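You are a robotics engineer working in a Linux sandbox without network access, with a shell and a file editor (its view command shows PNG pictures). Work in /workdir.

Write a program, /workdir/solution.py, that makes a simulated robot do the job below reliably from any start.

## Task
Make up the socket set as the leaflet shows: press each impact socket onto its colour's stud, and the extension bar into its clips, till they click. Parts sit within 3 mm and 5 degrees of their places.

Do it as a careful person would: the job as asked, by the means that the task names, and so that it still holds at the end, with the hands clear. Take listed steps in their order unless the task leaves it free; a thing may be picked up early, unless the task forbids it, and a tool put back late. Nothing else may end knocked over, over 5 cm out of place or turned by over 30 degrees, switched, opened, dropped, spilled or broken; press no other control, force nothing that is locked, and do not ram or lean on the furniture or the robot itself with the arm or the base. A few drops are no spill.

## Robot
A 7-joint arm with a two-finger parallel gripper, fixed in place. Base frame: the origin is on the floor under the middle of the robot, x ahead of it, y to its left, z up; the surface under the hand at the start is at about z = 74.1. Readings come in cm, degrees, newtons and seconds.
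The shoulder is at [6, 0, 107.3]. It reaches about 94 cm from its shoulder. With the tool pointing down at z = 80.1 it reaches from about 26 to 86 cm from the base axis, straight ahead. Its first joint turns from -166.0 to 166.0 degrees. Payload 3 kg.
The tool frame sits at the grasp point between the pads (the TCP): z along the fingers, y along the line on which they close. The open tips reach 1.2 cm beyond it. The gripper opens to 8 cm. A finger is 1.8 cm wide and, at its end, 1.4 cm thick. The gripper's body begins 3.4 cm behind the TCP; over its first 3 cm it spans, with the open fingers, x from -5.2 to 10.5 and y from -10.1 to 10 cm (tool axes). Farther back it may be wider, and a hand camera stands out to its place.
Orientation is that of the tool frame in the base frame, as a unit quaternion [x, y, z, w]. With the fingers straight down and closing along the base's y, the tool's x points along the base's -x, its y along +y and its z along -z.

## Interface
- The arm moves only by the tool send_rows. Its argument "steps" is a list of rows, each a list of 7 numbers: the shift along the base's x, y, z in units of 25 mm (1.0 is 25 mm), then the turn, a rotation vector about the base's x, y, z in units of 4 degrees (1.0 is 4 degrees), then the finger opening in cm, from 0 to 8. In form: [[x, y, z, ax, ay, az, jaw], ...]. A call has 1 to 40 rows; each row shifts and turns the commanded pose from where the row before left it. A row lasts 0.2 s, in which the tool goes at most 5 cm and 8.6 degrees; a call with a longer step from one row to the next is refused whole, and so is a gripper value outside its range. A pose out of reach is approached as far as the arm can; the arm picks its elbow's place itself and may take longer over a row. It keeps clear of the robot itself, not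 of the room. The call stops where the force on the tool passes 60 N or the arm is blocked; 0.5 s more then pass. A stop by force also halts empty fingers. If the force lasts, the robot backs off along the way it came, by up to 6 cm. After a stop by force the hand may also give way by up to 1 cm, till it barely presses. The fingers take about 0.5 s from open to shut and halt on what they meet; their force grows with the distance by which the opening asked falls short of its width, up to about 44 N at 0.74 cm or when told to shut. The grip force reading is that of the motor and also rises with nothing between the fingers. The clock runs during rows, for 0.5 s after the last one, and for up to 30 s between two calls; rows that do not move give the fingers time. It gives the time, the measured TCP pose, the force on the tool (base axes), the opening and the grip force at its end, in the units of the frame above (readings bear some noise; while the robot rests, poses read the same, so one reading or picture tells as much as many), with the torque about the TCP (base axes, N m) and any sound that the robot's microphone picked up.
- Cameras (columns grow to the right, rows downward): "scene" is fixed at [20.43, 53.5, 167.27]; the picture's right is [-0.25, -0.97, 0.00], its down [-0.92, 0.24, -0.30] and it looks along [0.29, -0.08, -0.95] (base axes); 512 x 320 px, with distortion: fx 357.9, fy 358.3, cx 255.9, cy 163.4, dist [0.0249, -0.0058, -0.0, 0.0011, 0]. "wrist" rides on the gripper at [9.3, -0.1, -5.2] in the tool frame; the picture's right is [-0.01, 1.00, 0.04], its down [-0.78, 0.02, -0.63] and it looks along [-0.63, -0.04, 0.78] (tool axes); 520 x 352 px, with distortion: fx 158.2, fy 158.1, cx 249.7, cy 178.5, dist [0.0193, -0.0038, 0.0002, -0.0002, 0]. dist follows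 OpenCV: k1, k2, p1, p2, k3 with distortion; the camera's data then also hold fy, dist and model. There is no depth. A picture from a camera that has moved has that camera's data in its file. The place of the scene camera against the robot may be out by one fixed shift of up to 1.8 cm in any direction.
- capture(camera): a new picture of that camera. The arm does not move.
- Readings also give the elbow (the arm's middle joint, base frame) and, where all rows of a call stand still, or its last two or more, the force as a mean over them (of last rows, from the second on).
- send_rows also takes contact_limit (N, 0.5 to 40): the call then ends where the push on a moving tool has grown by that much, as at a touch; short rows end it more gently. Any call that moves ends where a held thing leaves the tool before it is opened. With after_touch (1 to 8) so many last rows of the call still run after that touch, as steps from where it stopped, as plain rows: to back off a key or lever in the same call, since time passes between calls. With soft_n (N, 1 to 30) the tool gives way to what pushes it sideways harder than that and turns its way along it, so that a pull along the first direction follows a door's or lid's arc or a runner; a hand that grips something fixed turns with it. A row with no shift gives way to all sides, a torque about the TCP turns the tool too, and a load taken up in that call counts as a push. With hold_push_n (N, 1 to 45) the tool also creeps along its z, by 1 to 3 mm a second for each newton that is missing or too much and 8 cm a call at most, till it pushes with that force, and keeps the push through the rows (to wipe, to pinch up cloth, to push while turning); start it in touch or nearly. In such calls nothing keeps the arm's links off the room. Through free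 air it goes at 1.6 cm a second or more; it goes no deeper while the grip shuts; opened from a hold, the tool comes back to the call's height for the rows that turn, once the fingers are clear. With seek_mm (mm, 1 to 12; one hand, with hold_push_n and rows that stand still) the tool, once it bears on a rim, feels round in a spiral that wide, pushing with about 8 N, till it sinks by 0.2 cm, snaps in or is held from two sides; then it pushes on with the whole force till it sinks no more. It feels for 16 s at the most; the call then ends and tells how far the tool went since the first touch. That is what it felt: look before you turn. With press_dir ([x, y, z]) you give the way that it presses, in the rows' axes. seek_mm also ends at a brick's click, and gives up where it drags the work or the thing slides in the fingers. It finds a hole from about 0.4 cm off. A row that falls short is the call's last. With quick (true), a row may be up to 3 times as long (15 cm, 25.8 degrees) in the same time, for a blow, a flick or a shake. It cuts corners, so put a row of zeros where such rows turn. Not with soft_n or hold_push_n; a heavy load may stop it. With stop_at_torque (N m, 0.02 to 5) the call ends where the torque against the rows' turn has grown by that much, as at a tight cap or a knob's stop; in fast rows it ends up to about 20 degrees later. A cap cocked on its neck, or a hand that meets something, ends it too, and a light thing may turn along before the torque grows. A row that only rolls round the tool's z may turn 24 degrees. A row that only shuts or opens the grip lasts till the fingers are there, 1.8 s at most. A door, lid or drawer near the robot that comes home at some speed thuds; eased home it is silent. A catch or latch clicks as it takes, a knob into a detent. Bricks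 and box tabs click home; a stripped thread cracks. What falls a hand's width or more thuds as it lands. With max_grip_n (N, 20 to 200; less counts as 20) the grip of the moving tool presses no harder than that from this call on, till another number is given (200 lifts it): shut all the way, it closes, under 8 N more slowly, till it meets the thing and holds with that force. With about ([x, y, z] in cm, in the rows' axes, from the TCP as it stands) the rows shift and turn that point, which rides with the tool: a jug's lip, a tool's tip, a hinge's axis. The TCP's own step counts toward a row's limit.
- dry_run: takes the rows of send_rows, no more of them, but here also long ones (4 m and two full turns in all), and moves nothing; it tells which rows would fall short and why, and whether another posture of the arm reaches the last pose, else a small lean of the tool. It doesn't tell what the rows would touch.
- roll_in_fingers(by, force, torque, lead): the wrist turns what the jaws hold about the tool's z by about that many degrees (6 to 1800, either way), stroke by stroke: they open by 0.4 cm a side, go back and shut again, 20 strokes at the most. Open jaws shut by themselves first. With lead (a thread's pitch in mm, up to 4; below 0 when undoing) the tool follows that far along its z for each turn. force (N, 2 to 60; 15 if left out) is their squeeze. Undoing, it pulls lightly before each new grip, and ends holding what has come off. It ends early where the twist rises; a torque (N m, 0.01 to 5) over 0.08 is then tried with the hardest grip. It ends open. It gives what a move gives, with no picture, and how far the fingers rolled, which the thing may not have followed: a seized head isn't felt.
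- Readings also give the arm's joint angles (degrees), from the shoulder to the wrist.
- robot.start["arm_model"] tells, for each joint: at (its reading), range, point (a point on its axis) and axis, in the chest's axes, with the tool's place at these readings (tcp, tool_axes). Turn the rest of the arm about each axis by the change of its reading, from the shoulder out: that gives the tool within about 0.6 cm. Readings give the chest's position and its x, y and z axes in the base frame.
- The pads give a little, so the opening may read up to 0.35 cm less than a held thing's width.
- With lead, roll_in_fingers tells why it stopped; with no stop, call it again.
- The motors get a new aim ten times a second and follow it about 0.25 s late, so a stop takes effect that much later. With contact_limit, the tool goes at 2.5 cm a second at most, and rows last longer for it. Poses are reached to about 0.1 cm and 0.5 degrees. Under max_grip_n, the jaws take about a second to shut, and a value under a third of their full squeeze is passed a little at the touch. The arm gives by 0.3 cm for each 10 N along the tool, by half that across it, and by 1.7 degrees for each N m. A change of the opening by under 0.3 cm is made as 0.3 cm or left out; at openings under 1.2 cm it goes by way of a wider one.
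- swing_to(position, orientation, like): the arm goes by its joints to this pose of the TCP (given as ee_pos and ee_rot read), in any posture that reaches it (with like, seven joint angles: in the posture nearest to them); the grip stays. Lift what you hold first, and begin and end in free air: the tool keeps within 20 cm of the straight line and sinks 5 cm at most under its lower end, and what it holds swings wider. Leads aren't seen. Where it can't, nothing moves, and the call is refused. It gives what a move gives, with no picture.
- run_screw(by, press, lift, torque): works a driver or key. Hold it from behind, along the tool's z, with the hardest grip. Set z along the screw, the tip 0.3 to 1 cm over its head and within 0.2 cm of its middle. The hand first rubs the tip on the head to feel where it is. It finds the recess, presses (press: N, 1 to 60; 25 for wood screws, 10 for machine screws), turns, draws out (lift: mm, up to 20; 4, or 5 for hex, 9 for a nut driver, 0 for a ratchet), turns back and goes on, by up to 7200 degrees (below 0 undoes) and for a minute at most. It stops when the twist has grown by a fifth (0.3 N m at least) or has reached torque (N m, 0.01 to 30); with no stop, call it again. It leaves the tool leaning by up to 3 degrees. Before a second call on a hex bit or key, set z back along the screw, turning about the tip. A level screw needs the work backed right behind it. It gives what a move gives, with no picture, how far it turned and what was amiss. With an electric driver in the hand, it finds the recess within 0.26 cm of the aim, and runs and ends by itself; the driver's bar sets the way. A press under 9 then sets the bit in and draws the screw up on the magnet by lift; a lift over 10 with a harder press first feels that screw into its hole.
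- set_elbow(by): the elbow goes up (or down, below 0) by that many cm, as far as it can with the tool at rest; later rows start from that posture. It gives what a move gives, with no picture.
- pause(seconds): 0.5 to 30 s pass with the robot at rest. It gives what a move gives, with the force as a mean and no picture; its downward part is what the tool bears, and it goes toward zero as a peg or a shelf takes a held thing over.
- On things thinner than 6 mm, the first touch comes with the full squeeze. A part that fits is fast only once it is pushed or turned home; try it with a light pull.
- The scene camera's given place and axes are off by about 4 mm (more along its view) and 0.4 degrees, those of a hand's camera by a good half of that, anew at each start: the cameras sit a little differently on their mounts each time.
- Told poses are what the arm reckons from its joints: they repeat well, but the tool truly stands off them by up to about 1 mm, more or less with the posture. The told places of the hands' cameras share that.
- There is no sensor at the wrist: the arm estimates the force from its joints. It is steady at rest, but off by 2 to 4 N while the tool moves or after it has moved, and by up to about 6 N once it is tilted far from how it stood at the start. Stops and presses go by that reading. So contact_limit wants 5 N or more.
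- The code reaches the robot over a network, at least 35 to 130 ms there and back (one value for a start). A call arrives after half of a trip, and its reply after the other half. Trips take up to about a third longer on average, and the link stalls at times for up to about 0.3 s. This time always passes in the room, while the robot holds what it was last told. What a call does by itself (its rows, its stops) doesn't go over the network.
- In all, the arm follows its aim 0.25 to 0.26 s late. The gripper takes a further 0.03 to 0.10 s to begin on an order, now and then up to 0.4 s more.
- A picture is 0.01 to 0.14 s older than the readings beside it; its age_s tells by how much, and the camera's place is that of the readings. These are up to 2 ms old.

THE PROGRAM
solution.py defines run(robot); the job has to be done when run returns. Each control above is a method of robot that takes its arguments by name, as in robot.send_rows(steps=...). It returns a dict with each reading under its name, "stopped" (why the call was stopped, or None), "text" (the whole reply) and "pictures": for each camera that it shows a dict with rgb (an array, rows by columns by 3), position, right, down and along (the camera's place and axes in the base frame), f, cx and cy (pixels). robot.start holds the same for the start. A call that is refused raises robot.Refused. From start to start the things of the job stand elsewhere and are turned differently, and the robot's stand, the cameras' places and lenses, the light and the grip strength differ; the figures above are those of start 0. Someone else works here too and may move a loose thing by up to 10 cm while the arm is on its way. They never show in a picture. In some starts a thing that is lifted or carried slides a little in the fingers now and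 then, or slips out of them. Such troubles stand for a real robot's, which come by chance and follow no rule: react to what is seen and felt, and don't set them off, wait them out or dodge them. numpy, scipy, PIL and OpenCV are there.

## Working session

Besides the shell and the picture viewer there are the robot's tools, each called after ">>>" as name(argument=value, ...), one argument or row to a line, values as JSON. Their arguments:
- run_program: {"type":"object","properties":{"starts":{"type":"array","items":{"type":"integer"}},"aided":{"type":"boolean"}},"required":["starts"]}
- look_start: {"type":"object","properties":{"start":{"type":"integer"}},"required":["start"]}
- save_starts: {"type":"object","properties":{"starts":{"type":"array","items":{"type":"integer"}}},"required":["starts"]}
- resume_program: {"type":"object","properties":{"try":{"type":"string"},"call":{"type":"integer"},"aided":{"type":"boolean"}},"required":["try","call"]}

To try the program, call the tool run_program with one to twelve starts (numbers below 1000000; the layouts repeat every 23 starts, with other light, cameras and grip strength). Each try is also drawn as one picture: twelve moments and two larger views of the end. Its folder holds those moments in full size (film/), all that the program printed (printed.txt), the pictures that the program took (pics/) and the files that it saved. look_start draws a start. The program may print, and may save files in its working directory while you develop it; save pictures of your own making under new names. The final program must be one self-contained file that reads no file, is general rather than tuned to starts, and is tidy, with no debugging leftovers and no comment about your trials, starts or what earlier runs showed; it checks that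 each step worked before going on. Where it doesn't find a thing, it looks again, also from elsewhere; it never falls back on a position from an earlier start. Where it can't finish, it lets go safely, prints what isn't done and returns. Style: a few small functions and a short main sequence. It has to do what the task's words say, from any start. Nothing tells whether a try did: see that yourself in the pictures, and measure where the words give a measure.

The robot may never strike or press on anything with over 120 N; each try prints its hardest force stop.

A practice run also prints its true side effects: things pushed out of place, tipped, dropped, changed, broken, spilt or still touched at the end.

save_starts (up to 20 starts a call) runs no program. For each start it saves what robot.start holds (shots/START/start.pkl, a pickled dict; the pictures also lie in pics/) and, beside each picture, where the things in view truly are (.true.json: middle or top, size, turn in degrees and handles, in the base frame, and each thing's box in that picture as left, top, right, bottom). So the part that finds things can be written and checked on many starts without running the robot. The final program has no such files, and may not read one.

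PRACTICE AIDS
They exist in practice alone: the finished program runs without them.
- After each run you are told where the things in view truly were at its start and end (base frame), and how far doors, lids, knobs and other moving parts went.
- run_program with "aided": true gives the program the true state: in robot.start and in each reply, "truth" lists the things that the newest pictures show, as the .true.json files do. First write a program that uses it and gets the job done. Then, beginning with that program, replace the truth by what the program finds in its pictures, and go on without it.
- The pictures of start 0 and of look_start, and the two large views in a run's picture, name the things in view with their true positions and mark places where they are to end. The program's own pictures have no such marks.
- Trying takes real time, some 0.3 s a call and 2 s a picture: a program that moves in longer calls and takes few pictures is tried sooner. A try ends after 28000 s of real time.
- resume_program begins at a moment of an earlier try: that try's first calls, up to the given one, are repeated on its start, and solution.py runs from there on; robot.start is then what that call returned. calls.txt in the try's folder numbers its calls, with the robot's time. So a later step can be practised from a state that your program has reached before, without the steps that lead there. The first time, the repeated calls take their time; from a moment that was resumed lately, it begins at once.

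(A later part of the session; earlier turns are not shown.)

>>> run_program(
  starts=[0,1,2,3,4,6,7,9,10,11,12],
  aided=true,
)

```text
start 0: the program ran to its end; ended at 167 s after 114 calls; force stops 0; side effects: none; picture: runs/012_start0/film.png
truly, at the start (base frame, cm): socket holder middle [48.8, 53.4, 75.8], turned -42.0 degrees; fifteen-millimetre impact socket middle [58.8, 63.2, 75.3], turned 29.0 degrees; seventeen-millimetre impact socket middle [43.9, 41.1, 75.3], turned 141.0 degrees; nineteen-millimetre impact socket middle [46.0, 35.3, 75.4], turned 178.0 degrees; twenty-one-millimetre impact socket middle [36.6, 70.9, 76.4], turned -170.0 degrees; twenty-two-millimetre impact socket middle [25.8, 56.4, 76.8], turned 48.0 degrees; twenty-four-millimetre impact socket middle [63.2, 28.7, 76.9], turned 54.0 degrees; twenty-seven-millimetre impact socket middle [36.5, 40.1, 76.0], turned -20.0 degrees; thirty-millimetre impact socket middle [72.2, 34.8, 76.9], turned 0.0 degrees; long extension bar middle [55.2, 23.9, 76.5], turned -41.0 degrees; socket set parts board middle [60.4, 29.9, 75.2], turned -41.0 degrees
truly, at the end (base frame, cm): socket holder middle [48.8, 53.4, 75.8], turned -42.0 degrees; fifteen-millimetre impact socket middle [58.8, 63.2, 75.3], turned 29.0 degrees; seventeen-millimetre impact socket middle [43.9, 41.1, 75.3], turned 141.0 degrees; nineteen-millimetre impact socket middle [46.0, 35.3, 75.4], turned 178.0 degrees; twenty-one-millimetre impact socket middle [36.6, 70.9, 76.4], turned -170.0 degrees; twenty-two-millimetre impact socket middle [25.8, 56.4, 76.8], turned 48.0 degrees; twenty-four-millimetre impact socket middle [63.2, 28.7, 76.9], turned 53.0 degrees; twenty-seven-millimetre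 impact socket middle [35.0, 47.7, 76.0], turned -20.0 degrees; thirty-millimetre impact socket middle [72.2, 34.8, 76.9], turned 1.0 degrees; long extension bar middle [55.2, 23.9, 76.5], turned -41.0 degrees; socket set parts board middle [60.4, 29.9, 75.2], turned -41.0 degrees

start 1: the program ran to its end; ended at 157 s after 112 calls; force stops 0; side effects: none; picture: runs/012_start1/film.png
truly, at the start (base frame, cm): socket holder middle [54.8, 8.1, 75.6], turned 1.0 degrees; fifteen-millimetre impact socket middle [51.0, -6.8, 75.1], turned 103.0 degrees; seventeen-millimetre impact socket middle [53.3, 21.2, 75.1], turned 5.0 degrees; nineteen-millimetre impact socket middle [63.0, -28.0, 75.3], turned 136.0 degrees; twenty-one-millimetre impact socket middle [77.3, 14.1, 75.4], turned 95.0 degrees; twenty-two-millimetre impact socket middle [80.9, 42.8, 75.7], turned 175.0 degrees; twenty-four-millimetre impact socket middle [70.6, 7.6, 75.8], turned -85.0 degrees; twenty-seven-millimetre impact socket middle [56.1, 32.0, 76.7], turned -1.0 degrees; thirty-millimetre impact socket middle [75.4, -26.1, 75.8], turned 160.0 degrees; long extension bar middle [58.0, -17.7, 75.7], turned -163.0 degrees; socket set parts board middle [65.7, -15.2, 75.0], turned -79.0 degrees
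truly, at the end (base frame, cm): socket holder middle [54.8, 8.1, 75.6], turned 1.0 degrees; fifteen-millimetre impact socket middle [51.0, -6.7, 75.1], turned 103.0 degrees; seventeen-millimetre impact socket middle [53.3, 21.2, 75.1], turned 5.0 degrees; nineteen-millimetre impact socket middle [63.0, -28.0, 75.3], turned 136.0 degrees; twenty-one-millimetre impact socket middle [77.3, 14.1, 75.4], turned 95.0 degrees; twenty-two-millimetre impact socket middle [81.0, 42.8, 75.7], turned 175.0 degrees; twenty-four-millimetre impact socket middle [70.6, 7.7, 75.8], turned -85.0 degrees; twenty-seven-millimetre impact socket middle [56.0, 32.0, 76.7], turned -1.0 degrees; thirty-millimetre impact socket middle [75.4, -26.1, 75.8], turned 160.0 degrees; long extension bar middle [58.0, -17.7, 75.7], turned -163.0 degrees; socket set parts board middle [65.7, -15.2, 75.0], turned -79.0 degrees; leaflet middle [92.1, 9.9, 87.5], turned -88.0 degrees
NO GRASP extension bar

start 2: the program ran to its end; ended at 156 s after 112 calls; force stops 0; side effects: none; picture: runs/012_start2/film.png
truly, at the start (base frame, cm): socket holder middle [64.8, 0.0, 76.5], turned -107.0 degrees; fifteen-millimetre impact socket middle [77.7, -11.0, 75.9], turned 111.0 degrees; seventeen-millimetre impact socket middle [81.8, 25.6, 76.0], turned -34.0 degrees; nineteen-millimetre impact socket middle [54.1, 25.0, 77.0], turned 0.0 degrees; twenty-one-millimetre impact socket middle [61.4, 34.0, 77.1], turned 165.0 degrees; twenty-two-millimetre impact socket middle [73.9, -26.1, 77.5], turned 138.0 degrees; twenty-four-millimetre impact socket middle [46.9, -4.4, 76.7], turned -72.0 degrees; twenty-seven-millimetre impact socket middle [57.6, -20.6, 77.6], turned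 116.0 degrees; thirty-millimetre impact socket middle [47.5, -18.0, 76.7], turned 88.0 degrees; long extension bar middle [66.7, 30.3, 77.2], turned 111.0 degrees; socket set parts board middle [59.0, 27.4, 75.9], turned 111.0 degrees
truly, at the end (base frame, cm): socket holder middle [64.8, 0.0, 76.5], turned -107.0 degrees; fifteen-millimetre impact socket middle [77.7, -11.0, 75.9], turned 111.0 degrees; seventeen-millimetre impact socket middle [81.9, 25.5, 76.0], turned -34.0 degrees; nineteen-millimetre impact socket middle [54.2, 25.0, 77.0], turned 0.0 degrees; twenty-one-millimetre impact socket middle [61.3, 33.6, 77.1], turned 165.0 degrees; twenty-two-millimetre impact socket middle [74.1, -26.2, 77.5], turned 137.0 degrees; twenty-seven-millimetre impact socket middle [57.5, -20.6, 77.6], turned 115.0 degrees; thirty-millimetre impact socket middle [47.4, -18.0, 76.7], turned 88.0 degrees; long extension bar middle [66.7, 30.3, 77.2], turned 111.0 degrees; socket set parts board middle [59.0, 27.4, 75.9], turned 111.0 degrees; wing nut middle [69.4, 45.0, 76.6], turned -111.0 degrees; shaft cap middle [61.4, 47.5, 76.3], turned -106.0 degrees; wing nut middle [67.9, 50.5, 76.6], turned -136.0 degrees; wing nut middle [74.2, 49.3, 76.6], turned -86.0 degrees; priming stopper middle [62.0, 53.2, 76.8], turned -106.0 degrees; pump crank middle [55.1, 55.4, 78.7], turned -106.0 degrees
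NO GRASP 15 mm socket

start 3: the program ran to its end; ended at 202 s after 120 calls; force stops 0; side effects: none; picture: runs/012_start3/film.png
truly, at the start (base frame, cm): socket holder middle [65.2, -3.0, 76.6], turned -102.0 degrees; fifteen-millimetre impact socket middle [78.6, -8.4, 76.1], turned -80.0 degrees; seventeen-millimetre impact socket middle [57.2, 16.1, 77.0], turned 42.0 degrees; nineteen-millimetre impact socket middle [70.2, -28.8, 77.1], turned 113.0 degrees; twenty-one-millimetre impact socket middle [72.8, 20.8, 77.2], turned -150.0 degrees; twenty-two-millimetre impact socket middle [51.6, 8.1, 76.7], turned -85.0 degrees; twenty-four-millimetre impact socket middle [47.5, 0.4, 76.8], turned -40.0 degrees; twenty-seven-millimetre impact socket middle [79.1, 30.1, 76.8], turned -57.0 degrees; thirty-millimetre impact socket middle [78.5, -33.7, 76.8], turned -87.0 degrees; long extension bar middle [50.3, -28.1, 77.3], turned -91.0 degrees; socket set parts board middle [58.1, -28.2, 76.0], turned -91.0 degrees
truly, at the end (base frame, cm): socket holder middle [65.2, -3.0, 76.6], turned -102.0 degrees; fifteen-millimetre impact socket middle [78.6, -8.4, 76.1], turned -80.0 degrees; seventeen-millimetre impact socket middle [57.2, 16.1, 77.0], turned 42.0 degrees; nineteen-millimetre impact socket middle [70.2, -28.8, 77.1], turned 113.0 degrees; twenty-one-millimetre impact socket middle [72.8, 20.8, 77.2], turned -150.0 degrees; twenty-two-millimetre impact socket middle [51.6, 8.1, 76.7], turned -85.0 degrees; twenty-four-millimetre impact socket middle [47.5, 0.4, 76.8], turned -40.0 degrees; twenty-seven-millimetre impact socket middle [79.1, 30.2, 76.8], turned -57.0 degrees; thirty-millimetre impact socket middle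 [78.5, -33.8, 76.8], turned -87.0 degrees; long extension bar middle [50.4, -28.1, 77.3], turned -91.0 degrees; socket set parts board middle [58.1, -28.2, 76.0], turned -91.0 degrees

start 4: the program ran to its end; ended at 152 s after 98 calls; force stops 0; side effects: none; picture: runs/012_start4/film.png
truly, at the start (base frame, cm): socket holder middle [60.8, 29.5, 74.9], turned -152.0 degrees; fifteen-millimetre impact socket middle [51.5, 15.1, 74.3], turned -164.0 degrees; seventeen-millimetre impact socket middle [78.4, 23.8, 74.4], turned 15.0 degrees; nineteen-millimetre impact socket middle [72.7, -5.7, 74.5], turned -174.0 degrees; twenty-one-millimetre impact socket middle [47.1, 41.9, 74.6], turned 49.0 degrees; twenty-two-millimetre impact socket middle [50.2, 50.8, 75.8], turned -96.0 degrees; twenty-four-millimetre impact socket middle [91.2, 1.4, 75.1], turned 106.0 degrees; twenty-seven-millimetre impact socket middle [63.8, 47.3, 75.9], turned -28.0 degrees; thirty-millimetre impact socket middle [54.5, 5.0, 75.5], turned -48.0 degrees; long extension bar middle [61.8, 5.5, 75.0], turned 152.0 degrees; socket set parts board middle [69.7, 6.0, 74.3], turned -86.0 degrees
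truly, at the end (base frame, cm): socket holder middle [60.8, 29.5, 74.9], turned -152.0 degrees; fifteen-millimetre impact socket middle [51.5, 15.0, 74.3], turned -164.0 degrees; seventeen-millimetre impact socket middle [78.4, 23.8, 74.4], turned 15.0 degrees; nineteen-millimetre impact socket middle [72.7, -5.8, 74.5], turned -174.0 degrees; twenty-one-millimetre impact socket middle [47.0, 41.9, 74.6], turned 49.0 degrees; twenty-two-millimetre impact socket middle [50.2, 50.8, 75.8], turned -96.0 degrees; twenty-four-millimetre impact socket middle [89.2, -6.9, 75.1], turned 102.0 degrees; twenty-seven-millimetre impact socket middle [63.8, 47.3, 75.9], turned -27.0 degrees; thirty-millimetre impact socket middle [54.5, 5.0, 75.5], turned -48.0 degrees; long extension bar middle [61.8, 5.5, 75.0], turned 152.0 degrees; socket set parts board middle [69.7, 6.0, 74.3], turned -86.0 degrees; leaflet middle [92.3, 32.7, 87.3], turned -83.0 degrees
NO GRASP extension bar

start 6: the program ran to its end; ended at 172 s after 112 calls; force stops 0; side effects: none; picture: runs/012_start6/film.png
truly, at the start (base frame, cm): socket holder middle [63.6, 10.3, 76.2], turned -87.0 degrees; fifteen-millimetre impact socket middle [38.1, 0.1, 75.7], turned 155.0 degrees; seventeen-millimetre impact socket middle [63.7, 36.3, 76.5], turned -134.0 degrees; nineteen-millimetre impact socket middle [79.5, -15.1, 75.8], turned -99.0 degrees; twenty-one-millimetre impact socket middle [68.2, 45.2, 76.8], turned 99.0 degrees; twenty-two-millimetre impact socket middle [72.8, 41.9, 77.1], turned -81.0 degrees; twenty-four-millimetre impact socket middle [44.9, 5.9, 76.4], turned -135.0 degrees; twenty-seven-millimetre impact socket middle [50.2, 21.0, 76.4], turned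 139.0 degrees; thirty-millimetre impact socket middle [36.5, -10.1, 76.4], turned 9.0 degrees; long extension bar middle [54.1, -12.5, 76.3], turned -25.0 degrees; socket set parts board middle [61.8, -13.1, 75.6], turned -95.0 degrees
truly, at the end (base frame, cm): socket holder middle [63.6, 10.3, 76.2], turned -87.0 degrees; fifteen-millimetre impact socket middle [38.2, 0.1, 75.7], turned 155.0 degrees; seventeen-millimetre impact socket middle [63.8, 36.4, 76.5], turned -134.0 degrees; nineteen-millimetre impact socket middle [85.5, -22.3, 75.8], turned -126.0 degrees; twenty-one-millimetre impact socket middle [68.7, 45.6, 76.8], turned 98.0 degrees; twenty-two-millimetre impact socket middle [72.8, 41.9, 77.1], turned -81.0 degrees; twenty-four-millimetre impact socket middle [44.9, 5.9, 76.4], turned -136.0 degrees; twenty-seven-millimetre impact socket middle [50.3, 21.0, 76.4], turned 139.0 degrees; thirty-millimetre impact socket middle [36.5, -10.1, 76.4], turned 8.0 degrees; long extension bar middle [54.1, -12.5, 76.3], turned -25.0 degrees; socket set parts board middle [61.8, -13.1, 75.6], turned -95.0 degrees; leaflet middle [88.4, 11.2, 87.8], turned -94.0 degrees
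NO GRASP extension bar

start 7: the program ran to its end; ended at 173 s after 113 calls; force stops 0; side effects: none; picture: runs/012_start7/film.png
truly, at the start (base frame, cm): socket holder middle [61.2, 9.5, 75.1], turned -73.0 degrees; fifteen-millimetre impact socket middle [65.2, -18.4, 75.4], turned 169.0 degrees; seventeen-millimetre impact socket middle [70.6, 27.7, 75.4], turned -131.0 degrees; nineteen-millimetre impact socket middle [64.8, -26.2, 74.7], turned 177.0 degrees; twenty-one-millimetre impact socket middle [60.5, 37.2, 75.7], turned -39.0 degrees; twenty-two-millimetre impact socket middle [77.5, -0.7, 75.2], turned 111.0 degrees; twenty-four-millimetre impact socket middle [89.0, -17.3, 75.3], turned 108.0 degrees; twenty-seven-millimetre impact socket middle [45.3, 34.5, 76.2], turned -145.0 degrees; thirty-millimetre impact socket middle [76.5, -18.5, 76.2], turned -128.0 degrees; long extension bar middle [56.2, -14.6, 75.2], turned -28.0 degrees; socket set parts board middle [64.0, -13.8, 74.5], turned -85.0 degrees
truly, at the end (base frame, cm): socket holder middle [53.8, 13.7, 75.1], turned -73.0 degrees; fifteen-millimetre impact socket middle [65.2, -18.4, 75.4], turned 168.0 degrees; seventeen-millimetre impact socket middle [70.6, 27.8, 75.5], turned -131.0 degrees; nineteen-millimetre impact socket middle [64.8, -26.2, 74.7], turned 177.0 degrees; twenty-one-millimetre impact socket middle [60.5, 37.3, 75.7], turned -40.0 degrees; twenty-two-millimetre impact socket middle [77.5, -0.6, 75.2], turned 111.0 degrees; twenty-four-millimetre impact socket middle [89.0, -17.3, 75.3], turned 108.0 degrees; twenty-seven-millimetre impact socket middle [45.3, 34.5, 76.2], turned -145.0 degrees; thirty-millimetre impact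 socket middle [76.5, -18.5, 76.2], turned -128.0 degrees; long extension bar middle [56.2, -14.6, 75.2], turned -28.0 degrees; socket set parts board middle [64.0, -13.8, 74.5], turned -85.0 degrees; leaflet middle [93.6, 11.1, 86.1], turned -92.0 degrees
NO GRASP extension bar

start 9: the program ran to its end; ended at 186 s after 121 calls; force stops 0; side effects: none; picture: runs/012_start9/film.png
truly, at the start (base frame, cm): socket holder middle [68.0, -9.9, 76.0], turned -94.0 degrees; fifteen-millimetre impact socket middle [75.7, -28.9, 76.4], turned -160.0 degrees; seventeen-millimetre impact socket middle [54.6, 8.3, 76.4], turned 24.0 degrees; nineteen-millimetre impact socket middle [60.4, -39.7, 76.5], turned -74.0 degrees; twenty-one-millimetre impact socket middle [59.5, 15.0, 76.7], turned -179.0 degrees; twenty-two-millimetre impact socket middle [70.8, 26.9, 76.1], turned -146.0 degrees; twenty-four-millimetre impact socket middle [82.8, -35.7, 76.2], turned -155.0 degrees; twenty-seven-millimetre impact socket middle [65.1, 16.2, 77.1], turned -67.0 degrees; thirty-millimetre impact socket middle [60.8, -47.9, 76.2], turned 1.0 degrees; long extension bar middle [54.8, -32.5, 76.7], turned -96.0 degrees; pump crank middle [57.5, 37.8, 78.1], turned -68.0 degrees; priming stopper middle [64.5, 40.3, 76.3], turned -68.0 degrees
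truly, at the end (base frame, cm): socket holder middle [68.0, -9.9, 76.0], turned -94.0 degrees; fifteen-millimetre impact socket middle [75.7, -28.9, 76.4], turned -160.0 degrees; seventeen-millimetre impact socket middle [54.7, 8.3, 76.4], turned 24.0 degrees; nineteen-millimetre impact socket middle [60.3, -39.7, 76.5], turned -74.0 degrees; twenty-one-millimetre impact socket middle [59.5, 15.0, 76.7], turned -179.0 degrees; twenty-two-millimetre impact socket middle [70.8, 26.8, 76.1], turned -146.0 degrees; twenty-four-millimetre impact socket middle [82.8, -35.7, 76.2], turned -154.0 degrees; twenty-seven-millimetre impact socket middle [65.1, 16.2, 77.1], turned -67.0 degrees; thirty-millimetre impact socket middle [60.8, -47.9, 76.2], turned 1.0 degrees; long extension bar middle [54.8, -32.5, 76.7], turned -96.0 degrees; socket set parts board middle [63.3, -33.3, 75.3], turned -96.0 degrees; leaflet middle [92.4, -7.4, 87.9], turned -94.0 degrees

start 10: the program ran to its end; ended at 186 s after 122 calls; force stops 0; side effects: none; picture: runs/012_start10/film.png
truly, at the start (base frame, cm): socket holder middle [68.2, 11.2, 75.9], turned -93.0 degrees; fifteen-millimetre impact socket middle [77.6, -16.5, 76.2], turned 99.0 degrees; seventeen-millimetre impact socket middle [51.6, 11.4, 75.3], turned 14.0 degrees; nineteen-millimetre impact socket middle [50.7, 2.5, 75.5], turned -15.0 degrees; twenty-one-millimetre impact socket middle [78.1, 34.0, 76.5], turned 179.0 degrees; twenty-two-millimetre impact socket middle [44.5, 12.2, 76.0], turned 30.0 degrees; twenty-four-millimetre impact socket middle [91.6, -15.1, 76.1], turned 12.0 degrees; twenty-seven-millimetre impact socket middle [59.5, 47.4, 76.1], turned 120.0 degrees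; thirty-millimetre impact socket middle [41.4, -6.7, 76.1], turned -17.0 degrees; long extension bar middle [59.8, -13.5, 76.6], turned -87.0 degrees; socket set parts board middle [68.4, -13.1, 75.2], turned -87.0 degrees
truly, at the end (base frame, cm): socket holder middle [68.2, 11.2, 75.9], turned -93.0 degrees; fifteen-millimetre impact socket middle [77.6, -16.6, 76.2], turned 99.0 degrees; seventeen-millimetre impact socket middle [51.6, 11.5, 75.3], turned 14.0 degrees; nineteen-millimetre impact socket middle [50.7, 2.4, 75.5], turned -15.0 degrees; twenty-one-millimetre impact socket middle [78.0, 34.0, 76.5], turned 179.0 degrees; twenty-two-millimetre impact socket middle [44.6, 12.3, 76.0], turned 31.0 degrees; twenty-four-millimetre impact socket middle [91.6, -15.3, 76.1], turned 8.0 degrees; twenty-seven-millimetre impact socket middle [59.4, 47.3, 76.1], turned 120.0 degrees; thirty-millimetre impact socket middle [41.4, -6.7, 76.1], turned -17.0 degrees; long extension bar middle [59.9, -13.5, 76.6], turned -87.0 degrees; socket set parts board middle [68.4, -13.1, 75.2], turned -87.0 degrees; leaflet middle [93.6, 10.5, 86.3], turned -86.0 degrees

start 11: the program ran to its end; ended at 173 s after 121 calls; force stops 0; side effects: none; picture: runs/012_start11/film.png
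truly, at the start (base frame, cm): socket holder middle [66.7, -10.0, 74.9], turned -99.0 degrees; fifteen-millimetre impact socket middle [54.6, -25.0, 75.2], turned -179.0 degrees; seventeen-millimetre impact socket middle [57.8, 12.8, 75.2], turned -31.0 degrees; nineteen-millimetre impact socket middle [51.6, -17.7, 74.5], turned -95.0 degrees; twenty-one-millimetre impact socket middle [55.0, 8.1, 75.5], turned -40.0 degrees; twenty-two-millimetre impact socket middle [71.2, 16.0, 75.9], turned -26.0 degrees; twenty-four-millimetre impact socket middle [48.3, -8.2, 75.1], turned -106.0 degrees; twenty-seven-millimetre impact socket middle [68.1, 20.4, 76.0], turned 149.0 degrees; thirty-millimetre impact socket middle [59.6, -44.0, 75.1], turned 30.0 degrees; long extension bar middle [48.5, -30.8, 75.6], turned -95.0 degrees; socket set parts board middle [65.7, 13.4, 73.6], turned -106.0 degrees
truly, at the end (base frame, cm): socket holder middle [66.7, -10.1, 74.9], turned -99.0 degrees; fifteen-millimetre impact socket middle [54.5, -25.0, 75.2], turned -179.0 degrees; seventeen-millimetre impact socket middle [57.8, 12.8, 75.2], turned -31.0 degrees; nineteen-millimetre impact socket middle [51.6, -17.7, 74.5], turned -95.0 degrees; twenty-one-millimetre impact socket middle [58.8, 4.5, 74.6], turned 111.0 degrees; twenty-two-millimetre impact socket middle [68.7, 10.6, 75.9], turned -39.0 degrees; twenty-four-millimetre impact socket middle [48.4, -8.2, 75.1], turned -106.0 degrees; twenty-seven-millimetre impact socket middle [68.1, 20.3, 76.0], turned 149.0 degrees; thirty-millimetre impact socket middle [59.5, -44.0, 75.1], turned 30.0 degrees; long extension bar middle [48.5, -30.9, 75.6], turned -95.0 degrees; socket set parts board middle [56.6,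 -31.5, 74.3], turned -95.0 degrees

start 12: the program ran to its end; ended at 167 s after 103 calls; force stops 0; side effects: none; picture: runs/012_start12/film.png
truly, at the start (base frame, cm): socket holder middle [35.9, 52.3, 76.4], turned 61.0 degrees; fifteen-millimetre impact socket middle [26.4, 78.9, 76.8], turned 44.0 degrees; seventeen-millimetre impact socket middle [44.9, 69.5, 75.9], turned 1.0 degrees; nineteen-millimetre impact socket middle [78.3, 49.3, 76.0], turned -114.0 degrees; twenty-one-millimetre impact socket middle [17.2, 75.1, 77.1], turned -32.0 degrees; twenty-two-millimetre impact socket middle [50.6, 37.2, 77.4], turned 60.0 degrees; twenty-four-millimetre impact socket middle [76.7, 35.8, 76.6], turned 29.0 degrees; twenty-seven-millimetre impact socket middle [56.7, 46.9, 77.6], turned -52.0 degrees; thirty-millimetre impact socket middle [27.7, 71.0, 77.6], turned -75.0 degrees; long extension bar middle [33.0, 80.7, 77.1], turned 128.0 degrees
truly, at the end (base frame, cm): socket holder middle [35.9, 52.3, 76.4], turned 61.0 degrees; fifteen-millimetre impact socket middle [26.4, 78.9, 76.8], turned 44.0 degrees; seventeen-millimetre impact socket middle [45.1, 69.5, 75.9], turned 1.0 degrees; nineteen-millimetre impact socket middle [78.3, 49.3, 76.0], turned -114.0 degrees; twenty-one-millimetre impact socket middle [17.4, 75.1, 77.1], turned -32.0 degrees; twenty-two-millimetre impact socket middle [50.6, 37.2, 77.4], turned 60.0 degrees; twenty-four-millimetre impact socket middle [76.7, 35.8, 76.6], turned 29.0 degrees; twenty-seven-millimetre impact socket middle [56.7, 46.9, 77.6], turned -52.0 degrees; thirty-millimetre impact socket middle [27.7, 71.0, 77.6], turned -75.0 degrees; long extension bar middle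 [33.0, 80.7, 77.1], turned 128.0 degrees; socket set parts board middle [26.2, 75.4, 75.7], turned 128.0 degrees; wing nut middle [20.3, 91.1, 76.5], turned -53.0 degrees; shaft cap middle [13.5, 85.5, 76.2], turned -48.0 degrees; wing nut middle [14.5, 92.9, 76.5], turned -78.0 degrees; wing nut middle [19.2, 97.8, 76.5], turned -28.0 degrees; priming stopper middle [8.8, 89.3, 76.7], turned -48.0 degrees
NO GRASP 19 mm socket
NO GRASP extension bar
```

>>> run_program(
  starts=[13,14,15,16,17,18,19,20,21,22],
  aided=true,
)

```text
start 13: the program ran to its end; ended at 150 s after 105 calls; force stops 0; side effects: none; picture: runs/013_start13/film.png
truly, at the start (base frame, cm): socket holder middle [38.1, -28.2, 75.4], turned -53.0 degrees; fifteen-millimetre impact socket middle [55.8, -50.2, 74.9], turned 43.0 degrees; seventeen-millimetre impact socket middle [66.8, -19.0, 75.7], turned 149.0 degrees; nineteen-millimetre impact socket middle [29.0, -81.3, 75.0], turned 25.0 degrees; twenty-one-millimetre impact socket middle [50.8, -52.8, 75.2], turned 46.0 degrees; twenty-two-millimetre impact socket middle [75.5, -37.4, 75.5], turned 133.0 degrees; twenty-four-millimetre impact socket middle [22.6, -32.7, 75.6], turned 180.0 degrees; twenty-seven-millimetre impact socket middle [76.6, -19.9, 75.6], turned -106.0 degrees; thirty-millimetre impact socket middle [24.5, -62.1, 76.1], turned -168.0 degrees; long extension bar middle [27.4, -51.4, 75.5], turned -73.0 degrees; socket set parts board middle [32.7, -57.5, 74.8], turned -135.0 degrees
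truly, at the end (base frame, cm): socket holder middle [38.1, -28.2, 75.4], turned -53.0 degrees; fifteen-millimetre impact socket middle [55.7, -50.3, 74.9], turned 43.0 degrees; seventeen-millimetre impact socket middle [66.9, -19.0, 75.7], turned 149.0 degrees; nineteen-millimetre impact socket middle [29.0, -81.3, 75.0], turned 25.0 degrees; twenty-one-millimetre impact socket middle [50.8, -52.8, 75.2], turned 46.0 degrees; twenty-two-millimetre impact socket middle [75.5, -37.4, 75.5], turned 133.0 degrees; twenty-four-millimetre impact socket middle [22.6, -32.7, 75.6], turned 180.0 degrees; twenty-seven-millimetre impact socket middle [76.6, -19.9, 75.6], turned -106.0 degrees; thirty-millimetre impact socket middle [24.5, -62.1, 76.1], turned -168.0 degrees; long extension bar middle [27.4, -51.4, 75.5], turned -73.0 degrees; socket set parts board middle [32.7, -57.5, 74.8], turned -135.0 degrees; leaflet middle [65.5, -63.9, 87.9], turned -141.0 degrees
NO GRASP extension bar

start 14: the program ran to its end; ended at 158 s after 105 calls; force stops 0; side effects: none; picture: runs/013_start14/film.png
truly, at the start (base frame, cm): socket holder middle [56.0, 46.3, 75.7], turned -42.0 degrees; fifteen-millimetre impact socket middle [55.7, 64.0, 75.2], turned 5.0 degrees; seventeen-millimetre impact socket middle [44.9, 39.3, 75.2], turned -153.0 degrees; nineteen-millimetre impact socket middle [64.0, 14.0, 76.2], turned 140.0 degrees; twenty-one-millimetre impact socket middle [28.1, 56.3, 76.4], turned 73.0 degrees; twenty-two-millimetre impact socket middle [68.0, 15.1, 76.7], turned 22.0 degrees; twenty-four-millimetre impact socket middle [64.0, 56.3, 75.9], turned -134.0 degrees; twenty-seven-millimetre impact socket middle [60.0,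 22.9, 76.8], turned -97.0 degrees; thirty-millimetre impact socket middle [32.4, 68.4, 76.8], turned 85.0 degrees; long extension bar middle [39.9, 65.3, 75.8], turned 51.0 degrees; socket set parts board middle [67.1, 24.3, 74.4], turned 138.0 degrees
truly, at the end (base frame, cm): socket holder middle [56.0, 46.3, 75.7], turned -42.0 degrees; fifteen-millimetre impact socket middle [55.7, 64.0, 75.2], turned 5.0 degrees; seventeen-millimetre impact socket middle [44.9, 39.2, 75.2], turned -153.0 degrees; nineteen-millimetre impact socket middle [64.0, 14.0, 76.2], turned 140.0 degrees; twenty-two-millimetre impact socket middle [68.0, 15.1, 76.7], turned 22.0 degrees; twenty-four-millimetre impact socket middle [64.1, 56.4, 75.9], turned -134.0 degrees; twenty-seven-millimetre impact socket middle [60.0, 22.9, 76.8], turned -97.0 degrees; thirty-millimetre impact socket middle [32.4, 68.5, 76.8], turned 85.0 degrees; long extension bar middle [39.9, 65.3, 75.9], turned 51.0 degrees; socket set parts board middle [35.1, 62.8, 75.1], turned 127.0 degrees; shaft cap middle [23.3, 79.1, 75.6], turned -41.0 degrees; wing nut middle [29.1, 85.4, 75.8], turned -46.0 degrees; wing nut middle [23.3, 86.4, 75.8], turned -71.0 degrees; pump crank middle [13.2, 76.8, 78.0], turned -41.0 degrees; priming stopper middle [18.3, 82.1, 76.0], turned -41.0 degrees; wing nut middle [27.3, 91.7, 75.8], turned -21.0 degrees
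NO GRASP 15 mm socket

start 15: the program ran to its end; ended at 167 s after 105 calls; force stops 0; side effects: none; picture: runs/013_start15/film.png
truly, at the start (base frame, cm): socket holder middle [65.7, 8.8, 75.7], turned -90.0 degrees; fifteen-millimetre impact socket middle [74.6, -27.9, 75.2], turned -85.0 degrees; seventeen-millimetre impact socket middle [80.1, 2.5, 75.2], turned -38.0 degrees; nineteen-millimetre impact socket middle [54.4, -3.4, 75.3], turned 50.0 degrees; twenty-one-millimetre impact socket middle [74.6, 28.6, 75.5], turned -99.0 degrees; twenty-two-millimetre impact socket middle [62.4, -12.9, 76.6], turned 7.0 degrees; twenty-four-millimetre impact socket middle [49.7, 8.6, 75.9], turned -49.0 degrees; twenty-seven-millimetre impact socket middle [75.7, -12.7, 76.7], turned 134.0 degrees; thirty-millimetre impact socket middle [54.2, 38.3, 76.7], turned 60.0 degrees; long extension bar middle [63.1, 34.0, 75.8], turned -28.0 degrees; socket set parts board middle [55.6, 34.5, 75.1], turned 89.0 degrees; pump crank middle [55.7, 54.9, 78.2], turned -84.0 degrees; shaft cap middle [63.9, 50.1, 75.6], turned -84.0 degrees; priming stopper middle [62.5, 55.3, 76.0], turned -84.0 degrees; wing nut middle [71.8, 50.6, 75.8], turned -89.0 degrees; wing nut middle [68.6, 54.9, 75.8], turned -114.0 degrees
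truly, at the end (base frame, cm): socket holder middle [65.7, 8.8, 75.7], turned -90.0 degrees; fifteen-millimetre impact socket middle [74.5, -27.8, 75.2], turned -85.0 degrees; seventeen-millimetre impact socket middle [80.1, 2.5, 75.2], turned -38.0 degrees; nineteen-millimetre impact socket middle [54.4, -3.4, 75.3], turned 50.0 degrees; twenty-one-millimetre impact socket middle [74.7, 28.7, 75.5], turned -98.0 degrees; twenty-two-millimetre impact socket middle [62.4, -12.8, 76.6], turned 7.0 degrees; twenty-four-millimetre impact socket middle [49.6, 8.7, 75.9], turned -49.0 degrees; twenty-seven-millimetre impact socket middle [75.7, -12.7, 76.7], turned 134.0 degrees; thirty-millimetre impact socket middle [54.2, 38.3, 76.7], turned 60.0 degrees; long extension bar middle [63.1, 34.0, 75.8], turned -28.0 degrees; socket set parts board middle [55.6, 34.6, 75.1], turned 89.0 degrees; shaft cap middle [63.9, 50.1, 75.6], turned -84.0 degrees; pump crank middle [55.7, 54.9, 78.2], turned -84.0 degrees; wing nut middle [71.8, 50.6, 75.8], turned -89.0 degrees; priming stopper middle [62.5, 55.3, 76.0], turned -84.0 degrees; wing nut middle [74.5, 56.0, 75.8], turned -64.0 degrees
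NO GRASP 17 mm socket
NO GRASP extension bar

start 16: the program ran to its end; ended at 184 s after 121 calls; force stops 0; side effects: none; picture: runs/013_start16/film.png
truly, at the start (base frame, cm): socket holder middle [56.6, 52.6, 76.5], turned -43.0 degrees; fifteen-millimetre impact socket middle [41.4, 47.0, 76.0], turned -15.0 degrees; seventeen-millimetre impact socket middle [34.0, 62.5, 76.9], turned -56.0 degrees; nineteen-millimetre impact socket middle [52.6, 32.9, 76.1], turned -2.0 degrees; twenty-one-millimetre impact socket middle [37.9, 66.2, 77.2], turned 117.0 degrees; twenty-two-millimetre impact socket middle [35.4, 80.7, 76.6], turned 33.0 degrees; twenty-four-millimetre impact socket middle [39.0, 62.5, 77.7], turned 150.0 degrees; twenty-seven-millimetre impact socket middle [60.8, 30.8, 77.7], turned 101.0 degrees; thirty-millimetre impact socket middle [83.6, 19.2, 76.8], turned -33.0 degrees; long extension bar middle [32.0, 59.6, 77.2], turned -43.0 degrees; socket set parts board middle [37.8, 65.7, 75.9], turned -43.0 degrees; pump crank middle [14.5, 72.8, 78.8], turned -21.0 degrees
truly, at the end (base frame, cm): socket holder middle [56.6, 52.6, 76.5], turned -43.0 degrees; fifteen-millimetre impact socket middle [41.4, 47.0, 76.0], turned -15.0 degrees; seventeen-millimetre impact socket middle [26.5, 74.5, 76.0], turned -21.0 degrees; nineteen-millimetre impact socket middle [52.6, 33.0, 76.1], turned -2.0 degrees; twenty-one-millimetre impact socket middle [30.2, 83.7, 76.3], turned 160.0 degrees; twenty-two-millimetre impact socket middle [35.4, 80.7, 76.6], turned 33.0 degrees; twenty-four-millimetre impact socket middle [38.9, 62.5, 77.7], turned 151.0 degrees; twenty-seven-millimetre impact socket middle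 [60.8, 30.8, 77.7], turned 101.0 degrees; thirty-millimetre impact socket middle [83.7, 19.3, 76.8], turned -33.0 degrees; long extension bar middle [31.9, 59.5, 77.2], turned -43.0 degrees; socket set parts board middle [37.7, 65.7, 75.9], turned -43.0 degrees; pump crank middle [14.5, 72.8, 78.8], turned -21.0 degrees; shaft cap middle [23.1, 78.5, 76.4], turned -21.0 degrees; priming stopper middle [17.4, 79.6, 76.9], turned -21.0 degrees; wing nut middle [26.5, 86.5, 76.6], turned -26.0 degrees; wing nut middle [20.6, 85.4, 76.6], turned -51.0 degrees

start 17: the program ran to its end; ended at 179 s after 121 calls; force stops 0; side effects: none; picture: runs/013_start17/film.png
truly, at the start (base frame, cm): socket holder middle [45.1, 53.3, 75.7], turned -42.0 degrees; fifteen-millimetre impact socket middle [72.4, 31.1, 76.0], turned 5.0 degrees; seventeen-millimetre impact socket middle [27.7, 65.5, 76.0], turned 115.0 degrees; nineteen-millimetre impact socket middle [64.3, 39.2, 76.2], turned 92.0 degrees; twenty-one-millimetre impact socket middle [35.0, 70.5, 76.3], turned -128.0 degrees; twenty-two-millimetre impact socket middle [17.4, 57.4, 76.7], turned 14.0 degrees; twenty-four-millimetre impact socket middle [71.2, 27.1, 76.8], turned -125.0 degrees; twenty-seven-millimetre impact socket middle [16.6, 72.6, 76.8], turned 135.0 degrees; thirty-millimetre impact socket middle [50.6, 24.1, 76.8], turned -179.0 degrees; long extension bar middle [57.2, 24.7, 76.4], turned -50.0 degrees; socket set parts board middle [63.6, 30.1, 75.0], turned -50.0 degrees; socket set parts board middle [21.3, 66.9, 74.3], turned -43.0 degrees; leaflet middle [63.4, 69.0, 86.9], turned -49.0 degrees
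truly, at the end (base frame, cm): socket holder middle [45.1, 53.3, 75.7], turned -42.0 degrees; fifteen-millimetre impact socket middle [72.4, 31.0, 76.0], turned 5.0 degrees; seventeen-millimetre impact socket middle [27.7, 65.5, 76.1], turned 115.0 degrees; nineteen-millimetre impact socket middle [64.3, 39.1, 76.2], turned 92.0 degrees; twenty-one-millimetre impact socket middle [34.8, 70.3, 76.3], turned -128.0 degrees; twenty-two-millimetre impact socket middle [17.4, 57.4, 76.7], turned 14.0 degrees; twenty-four-millimetre impact socket middle [71.1, 27.0, 76.8], turned -125.0 degrees; twenty-seven-millimetre impact socket middle [16.6, 72.6, 76.8], turned 135.0 degrees; thirty-millimetre impact socket middle [49.8, 23.4, 76.6], turned 178.0 degrees; long extension bar middle [57.2, 24.7, 76.4], turned -50.0 degrees; socket set parts board middle [63.4, 29.9, 75.0], turned -50.0 degrees; leaflet middle [63.4, 69.0, 86.9], turned -49.0 degrees

start 18: the program ran to its end; ended at 188 s after 121 calls; force stops 0; side effects: none; picture: runs/013_start18/film.png
truly, at the start (base frame, cm): socket holder middle [53.1, -0.9, 76.2], turned -141.0 degrees; fifteen-millimetre impact socket middle [43.4, 21.7, 76.5], turned 163.0 degrees; seventeen-millimetre impact socket middle [40.8, 29.6, 76.5], turned -165.0 degrees; nineteen-millimetre impact socket middle [40.6, -27.2, 75.8], turned -153.0 degrees; twenty-one-millimetre impact socket middle [42.0, 18.3, 76.8], turned 78.0 degrees; twenty-two-millimetre impact socket middle [53.0, 28.6, 77.1], turned -76.0 degrees; twenty-four-millimetre impact socket middle [71.5, -21.6, 77.2], turned 7.0 degrees; twenty-seven-millimetre impact socket middle [50.8, -19.7, 77.2], turned 32.0 degrees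; thirty-millimetre impact socket middle [71.5, -2.3, 76.4], turned -134.0 degrees; long extension bar middle [57.3, 22.3, 76.8], turned 84.0 degrees; socket set parts board middle [49.6, 23.0, 75.6], turned 84.0 degrees
truly, at the end (base frame, cm): socket holder middle [53.1, -0.9, 76.2], turned -141.0 degrees; fifteen-millimetre impact socket middle [43.3, 21.7, 76.5], turned 163.0 degrees; seventeen-millimetre impact socket middle [40.8, 29.5, 76.5], turned -165.0 degrees; nineteen-millimetre impact socket middle [40.6, -27.1, 75.8], turned -153.0 degrees; twenty-one-millimetre impact socket middle [42.0, 18.3, 76.8], turned 78.0 degrees; twenty-two-millimetre impact socket middle [53.0, 28.6, 77.1], turned -75.0 degrees; twenty-four-millimetre impact socket middle [71.5, -21.6, 77.2], turned 7.0 degrees; twenty-seven-millimetre impact socket middle [50.8, -19.8, 77.2], turned 32.0 degrees; thirty-millimetre impact socket middle [72.1, -1.9, 76.4], turned -130.0 degrees; long extension bar middle [57.3, 22.3, 76.8], turned 84.0 degrees; socket set parts board middle [49.6, 23.0, 75.6], turned 84.0 degrees; shaft cap middle [58.9, 42.2, 76.1], turned -78.0 degrees; wing nut middle [66.7, 43.5, 76.3], turned -83.0 degrees; priming stopper middle [56.9, 47.2, 76.5], turned -78.0 degrees; wing nut middle [63.0, 47.5, 76.3], turned -108.0 degrees; drum pump parts board middle [58.5, 50.8, 75.4], turned -78.0 degrees

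start 19: the program ran to its end; ended at 179 s after 121 calls; force stops 0; side effects: the hand isn't clear of wj sockets socket24; picture: runs/013_start19/film.png
truly, at the start (base frame, cm): socket holder middle [57.8, 41.2, 74.9], turned -51.0 degrees; fifteen-millimetre impact socket middle [77.6, 15.4, 75.3], turned -27.0 degrees; seventeen-millimetre impact socket middle [48.6, 60.3, 75.3], turned 45.0 degrees; nineteen-millimetre impact socket middle [82.1, 19.0, 75.5], turned -108.0 degrees; twenty-one-millimetre impact socket middle [29.4, 56.2, 75.6], turned 107.0 degrees; twenty-two-millimetre impact socket middle [38.7, 41.0, 75.1], turned -26.0 degrees; twenty-four-millimetre impact socket middle [64.0, 13.7, 76.1], turned -152.0 degrees; twenty-seven-millimetre impact socket middle [40.1, 29.5, 75.2], turned -23.0 degrees; thirty-millimetre impact socket middle [87.9, 13.9, 75.2], turned -102.0 degrees; long extension bar middle [68.2, 16.2, 75.7], turned -49.0 degrees
truly, at the end (base frame, cm): socket holder middle [57.8, 41.2, 74.9], turned -51.0 degrees; fifteen-millimetre impact socket middle [76.6, 15.9, 75.3], turned -26.0 degrees; seventeen-millimetre impact socket middle [48.5, 60.3, 75.3], turned 45.0 degrees; nineteen-millimetre impact socket middle [83.6, 24.3, 75.5], turned 72.0 degrees; twenty-one-millimetre impact socket middle [29.4, 56.2, 75.6], turned 107.0 degrees; twenty-two-millimetre impact socket middle [38.6, 41.0, 75.1], turned -26.0 degrees; twenty-four-millimetre impact socket middle [63.9, 13.8, 76.1], turned -152.0 degrees; twenty-seven-millimetre impact socket middle [40.1, 29.6, 75.2], turned -23.0 degrees; thirty-millimetre impact socket middle [87.9, 14.0, 75.2], turned -102.0 degrees; long extension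 bar middle [68.1, 16.1, 75.7], turned -48.0 degrees; socket set parts board middle [74.6, 21.8, 74.3], turned -49.0 degrees; leaflet middle [76.9, 59.1, 85.8], turned -48.0 degrees

start 20: the program ran to its end; ended at 179 s after 121 calls; force stops 0; side effects: none; picture: runs/013_start20/film.png
truly, at the start (base frame, cm): socket holder middle [70.9, 13.1, 75.9], turned -5.0 degrees; fifteen-millimetre impact socket middle [77.3, -21.0, 75.3], turned -152.0 degrees; seventeen-millimetre impact socket middle [80.2, 26.7, 75.3], turned -23.0 degrees; nineteen-millimetre impact socket middle [76.7, -12.2, 76.3], turned -138.0 degrees; twenty-one-millimetre impact socket middle [57.5, 45.6, 76.5], turned 129.0 degrees; twenty-two-millimetre impact socket middle [73.4, 28.7, 76.0], turned -129.0 degrees; twenty-four-millimetre impact socket middle [66.4, 43.6, 77.0], turned -127.0 degrees; twenty-seven-millimetre impact socket middle [80.6, -0.2, 77.0], turned 170.0 degrees; thirty-millimetre impact socket middle [94.4, -9.2, 76.1], turned 32.0 degrees; long extension bar middle [63.1, -9.2, 76.5], turned -80.0 degrees; socket set parts board middle [71.4, -7.8, 75.2], turned -80.0 degrees
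truly, at the end (base frame, cm): socket holder middle [64.9, 15.9, 75.9], turned -4.0 degrees; fifteen-millimetre impact socket middle [77.2, -21.0, 75.3], turned -151.0 degrees; seventeen-millimetre impact socket middle [80.2, 26.6, 75.3], turned -23.0 degrees; nineteen-millimetre impact socket middle [76.7, -12.2, 76.4], turned -138.0 degrees; twenty-one-millimetre impact socket middle [57.5, 45.6, 76.5], turned 129.0 degrees; twenty-two-millimetre impact socket middle [73.4, 28.8, 76.0], turned -128.0 degrees; twenty-four-millimetre impact socket middle [66.4, 43.7, 77.0], turned -127.0 degrees; twenty-seven-millimetre impact socket middle [80.6, -0.2, 77.0], turned 170.0 degrees; thirty-millimetre impact socket middle [94.4, -9.2, 76.1], turned 33.0 degrees; long extension bar middle [63.1, -9.3, 76.5], turned -80.0 degrees; socket set parts board middle [71.4, -7.8, 75.2], turned -80.0 degrees

start 21: the program ran to its end; ended at 202 s after 121 calls; force stops 0; side effects: none; picture: runs/013_start21/film.png
truly, at the start (base frame, cm): socket holder middle [66.5, -12.7, 75.6], turned -107.0 degrees; fifteen-millimetre impact socket middle [72.1, -28.9, 75.9], turned 82.0 degrees; seventeen-millimetre impact socket middle [48.8, -3.8, 75.0], turned -127.0 degrees; nineteen-millimetre impact socket middle [47.0, -32.2, 75.2], turned 131.0 degrees; twenty-one-millimetre impact socket middle [71.8, 12.4, 76.2], turned 101.0 degrees; twenty-two-millimetre impact socket middle [74.5, 23.7, 75.7], turned -109.0 degrees; twenty-four-millimetre impact socket middle [51.6, -46.6, 75.7], turned 5.0 degrees; twenty-seven-millimetre impact socket middle [69.2, 19.2, 76.6], turned 134.0 degrees; thirty-millimetre impact socket middle [70.0, -50.4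, 75.7], turned 156.0 degrees; long extension bar middle [57.0, -34.6, 76.2], turned -96.0 degrees; socket set parts board middle [70.4, 12.2, 74.3], turned -111.0 degrees
truly, at the end (base frame, cm): socket holder middle [66.5, -12.7, 75.6], turned -107.0 degrees; fifteen-millimetre impact socket middle [72.2, -28.9, 75.9], turned 82.0 degrees; nineteen-millimetre impact socket middle [43.4, -23.3, 75.2], turned 170.0 degrees; twenty-one-millimetre impact socket middle [71.8, 12.4, 76.2], turned 101.0 degrees; twenty-two-millimetre impact socket middle [74.5, 23.8, 75.7], turned -109.0 degrees; twenty-four-millimetre impact socket middle [51.6, -46.6, 75.7], turned 5.0 degrees; twenty-seven-millimetre impact socket middle [69.2, 19.1, 76.6], turned 134.0 degrees; thirty-millimetre impact socket middle [70.0, -50.4, 75.7], turned 156.0 degrees; long extension bar middle [57.0, -34.6, 76.2], turned -96.0 degrees; socket set parts board middle [65.0, -35.5, 74.9], turned -96.0 degrees; leaflet middle [92.8, -15.0, 88.1], turned -96.0 degrees

start 22: the program ran to its end; ended at 176 s after 114 calls; force stops 0; side effects: none; picture: runs/013_start22/film.png
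truly, at the start (base frame, cm): socket holder middle [45.1, 51.5, 75.1], turned -39.0 degrees; fifteen-millimetre impact socket middle [34.4, 44.0, 74.6], turned -48.0 degrees; seventeen-millimetre impact socket middle [18.1, 65.6, 75.5], turned -34.0 degrees; nineteen-millimetre impact socket middle [40.3, 39.1, 74.7], turned 25.0 degrees; twenty-one-millimetre impact socket middle [19.3, 77.9, 74.9], turned 111.0 degrees; twenty-two-millimetre impact socket middle [33.7, 82.5, 75.6], turned -44.0 degrees; twenty-four-millimetre impact socket middle [75.3, 29.1, 75.3], turned -77.0 degrees; twenty-seven-millimetre impact socket middle [29.5, 62.2, 76.2], turned 27.0 degrees; thirty-millimetre impact socket middle [82.6, 44.7, 75.3], turned 163.0 degrees; long extension bar middle [59.4, 30.9, 75.8], turned -46.0 degrees; pump crank middle [2.1, 74.3, 77.5], turned -15.0 degrees; socket set parts board middle [28.4, 66.6, 73.8], turned -42.0 degrees; shaft cap middle [9.8, 80.5, 75.0], turned -15.0 degrees; priming stopper middle [4.2, 81.0, 75.4], turned -15.0 degrees
truly, at the end (base frame, cm): socket holder middle [49.0, 57.9, 75.1], turned -38.0 degrees; fifteen-millimetre impact socket middle [34.4, 44.0, 74.6], turned -48.0 degrees; seventeen-millimetre impact socket middle [18.1, 65.6, 75.5], turned -34.0 degrees; nineteen-millimetre impact socket middle [40.3, 39.2, 74.7], turned 26.0 degrees; twenty-one-millimetre impact socket middle [19.3, 77.8, 74.9], turned 111.0 degrees; twenty-two-millimetre impact socket middle [33.7, 82.5, 75.6], turned -44.0 degrees; twenty-four-millimetre impact socket middle [75.3, 29.1, 75.3], turned -77.0 degrees; twenty-seven-millimetre impact socket middle [29.5, 62.2, 76.2], turned 27.0 degrees; thirty-millimetre impact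 socket middle [82.6, 44.7, 75.3], turned 163.0 degrees; long extension bar middle [59.4, 30.8, 75.8], turned -46.0 degrees; socket set parts board middle [65.2, 36.5, 74.5], turned -46.0 degrees; leaflet middle [63.1, 71.9, 86.7], turned -39.0 degrees
```

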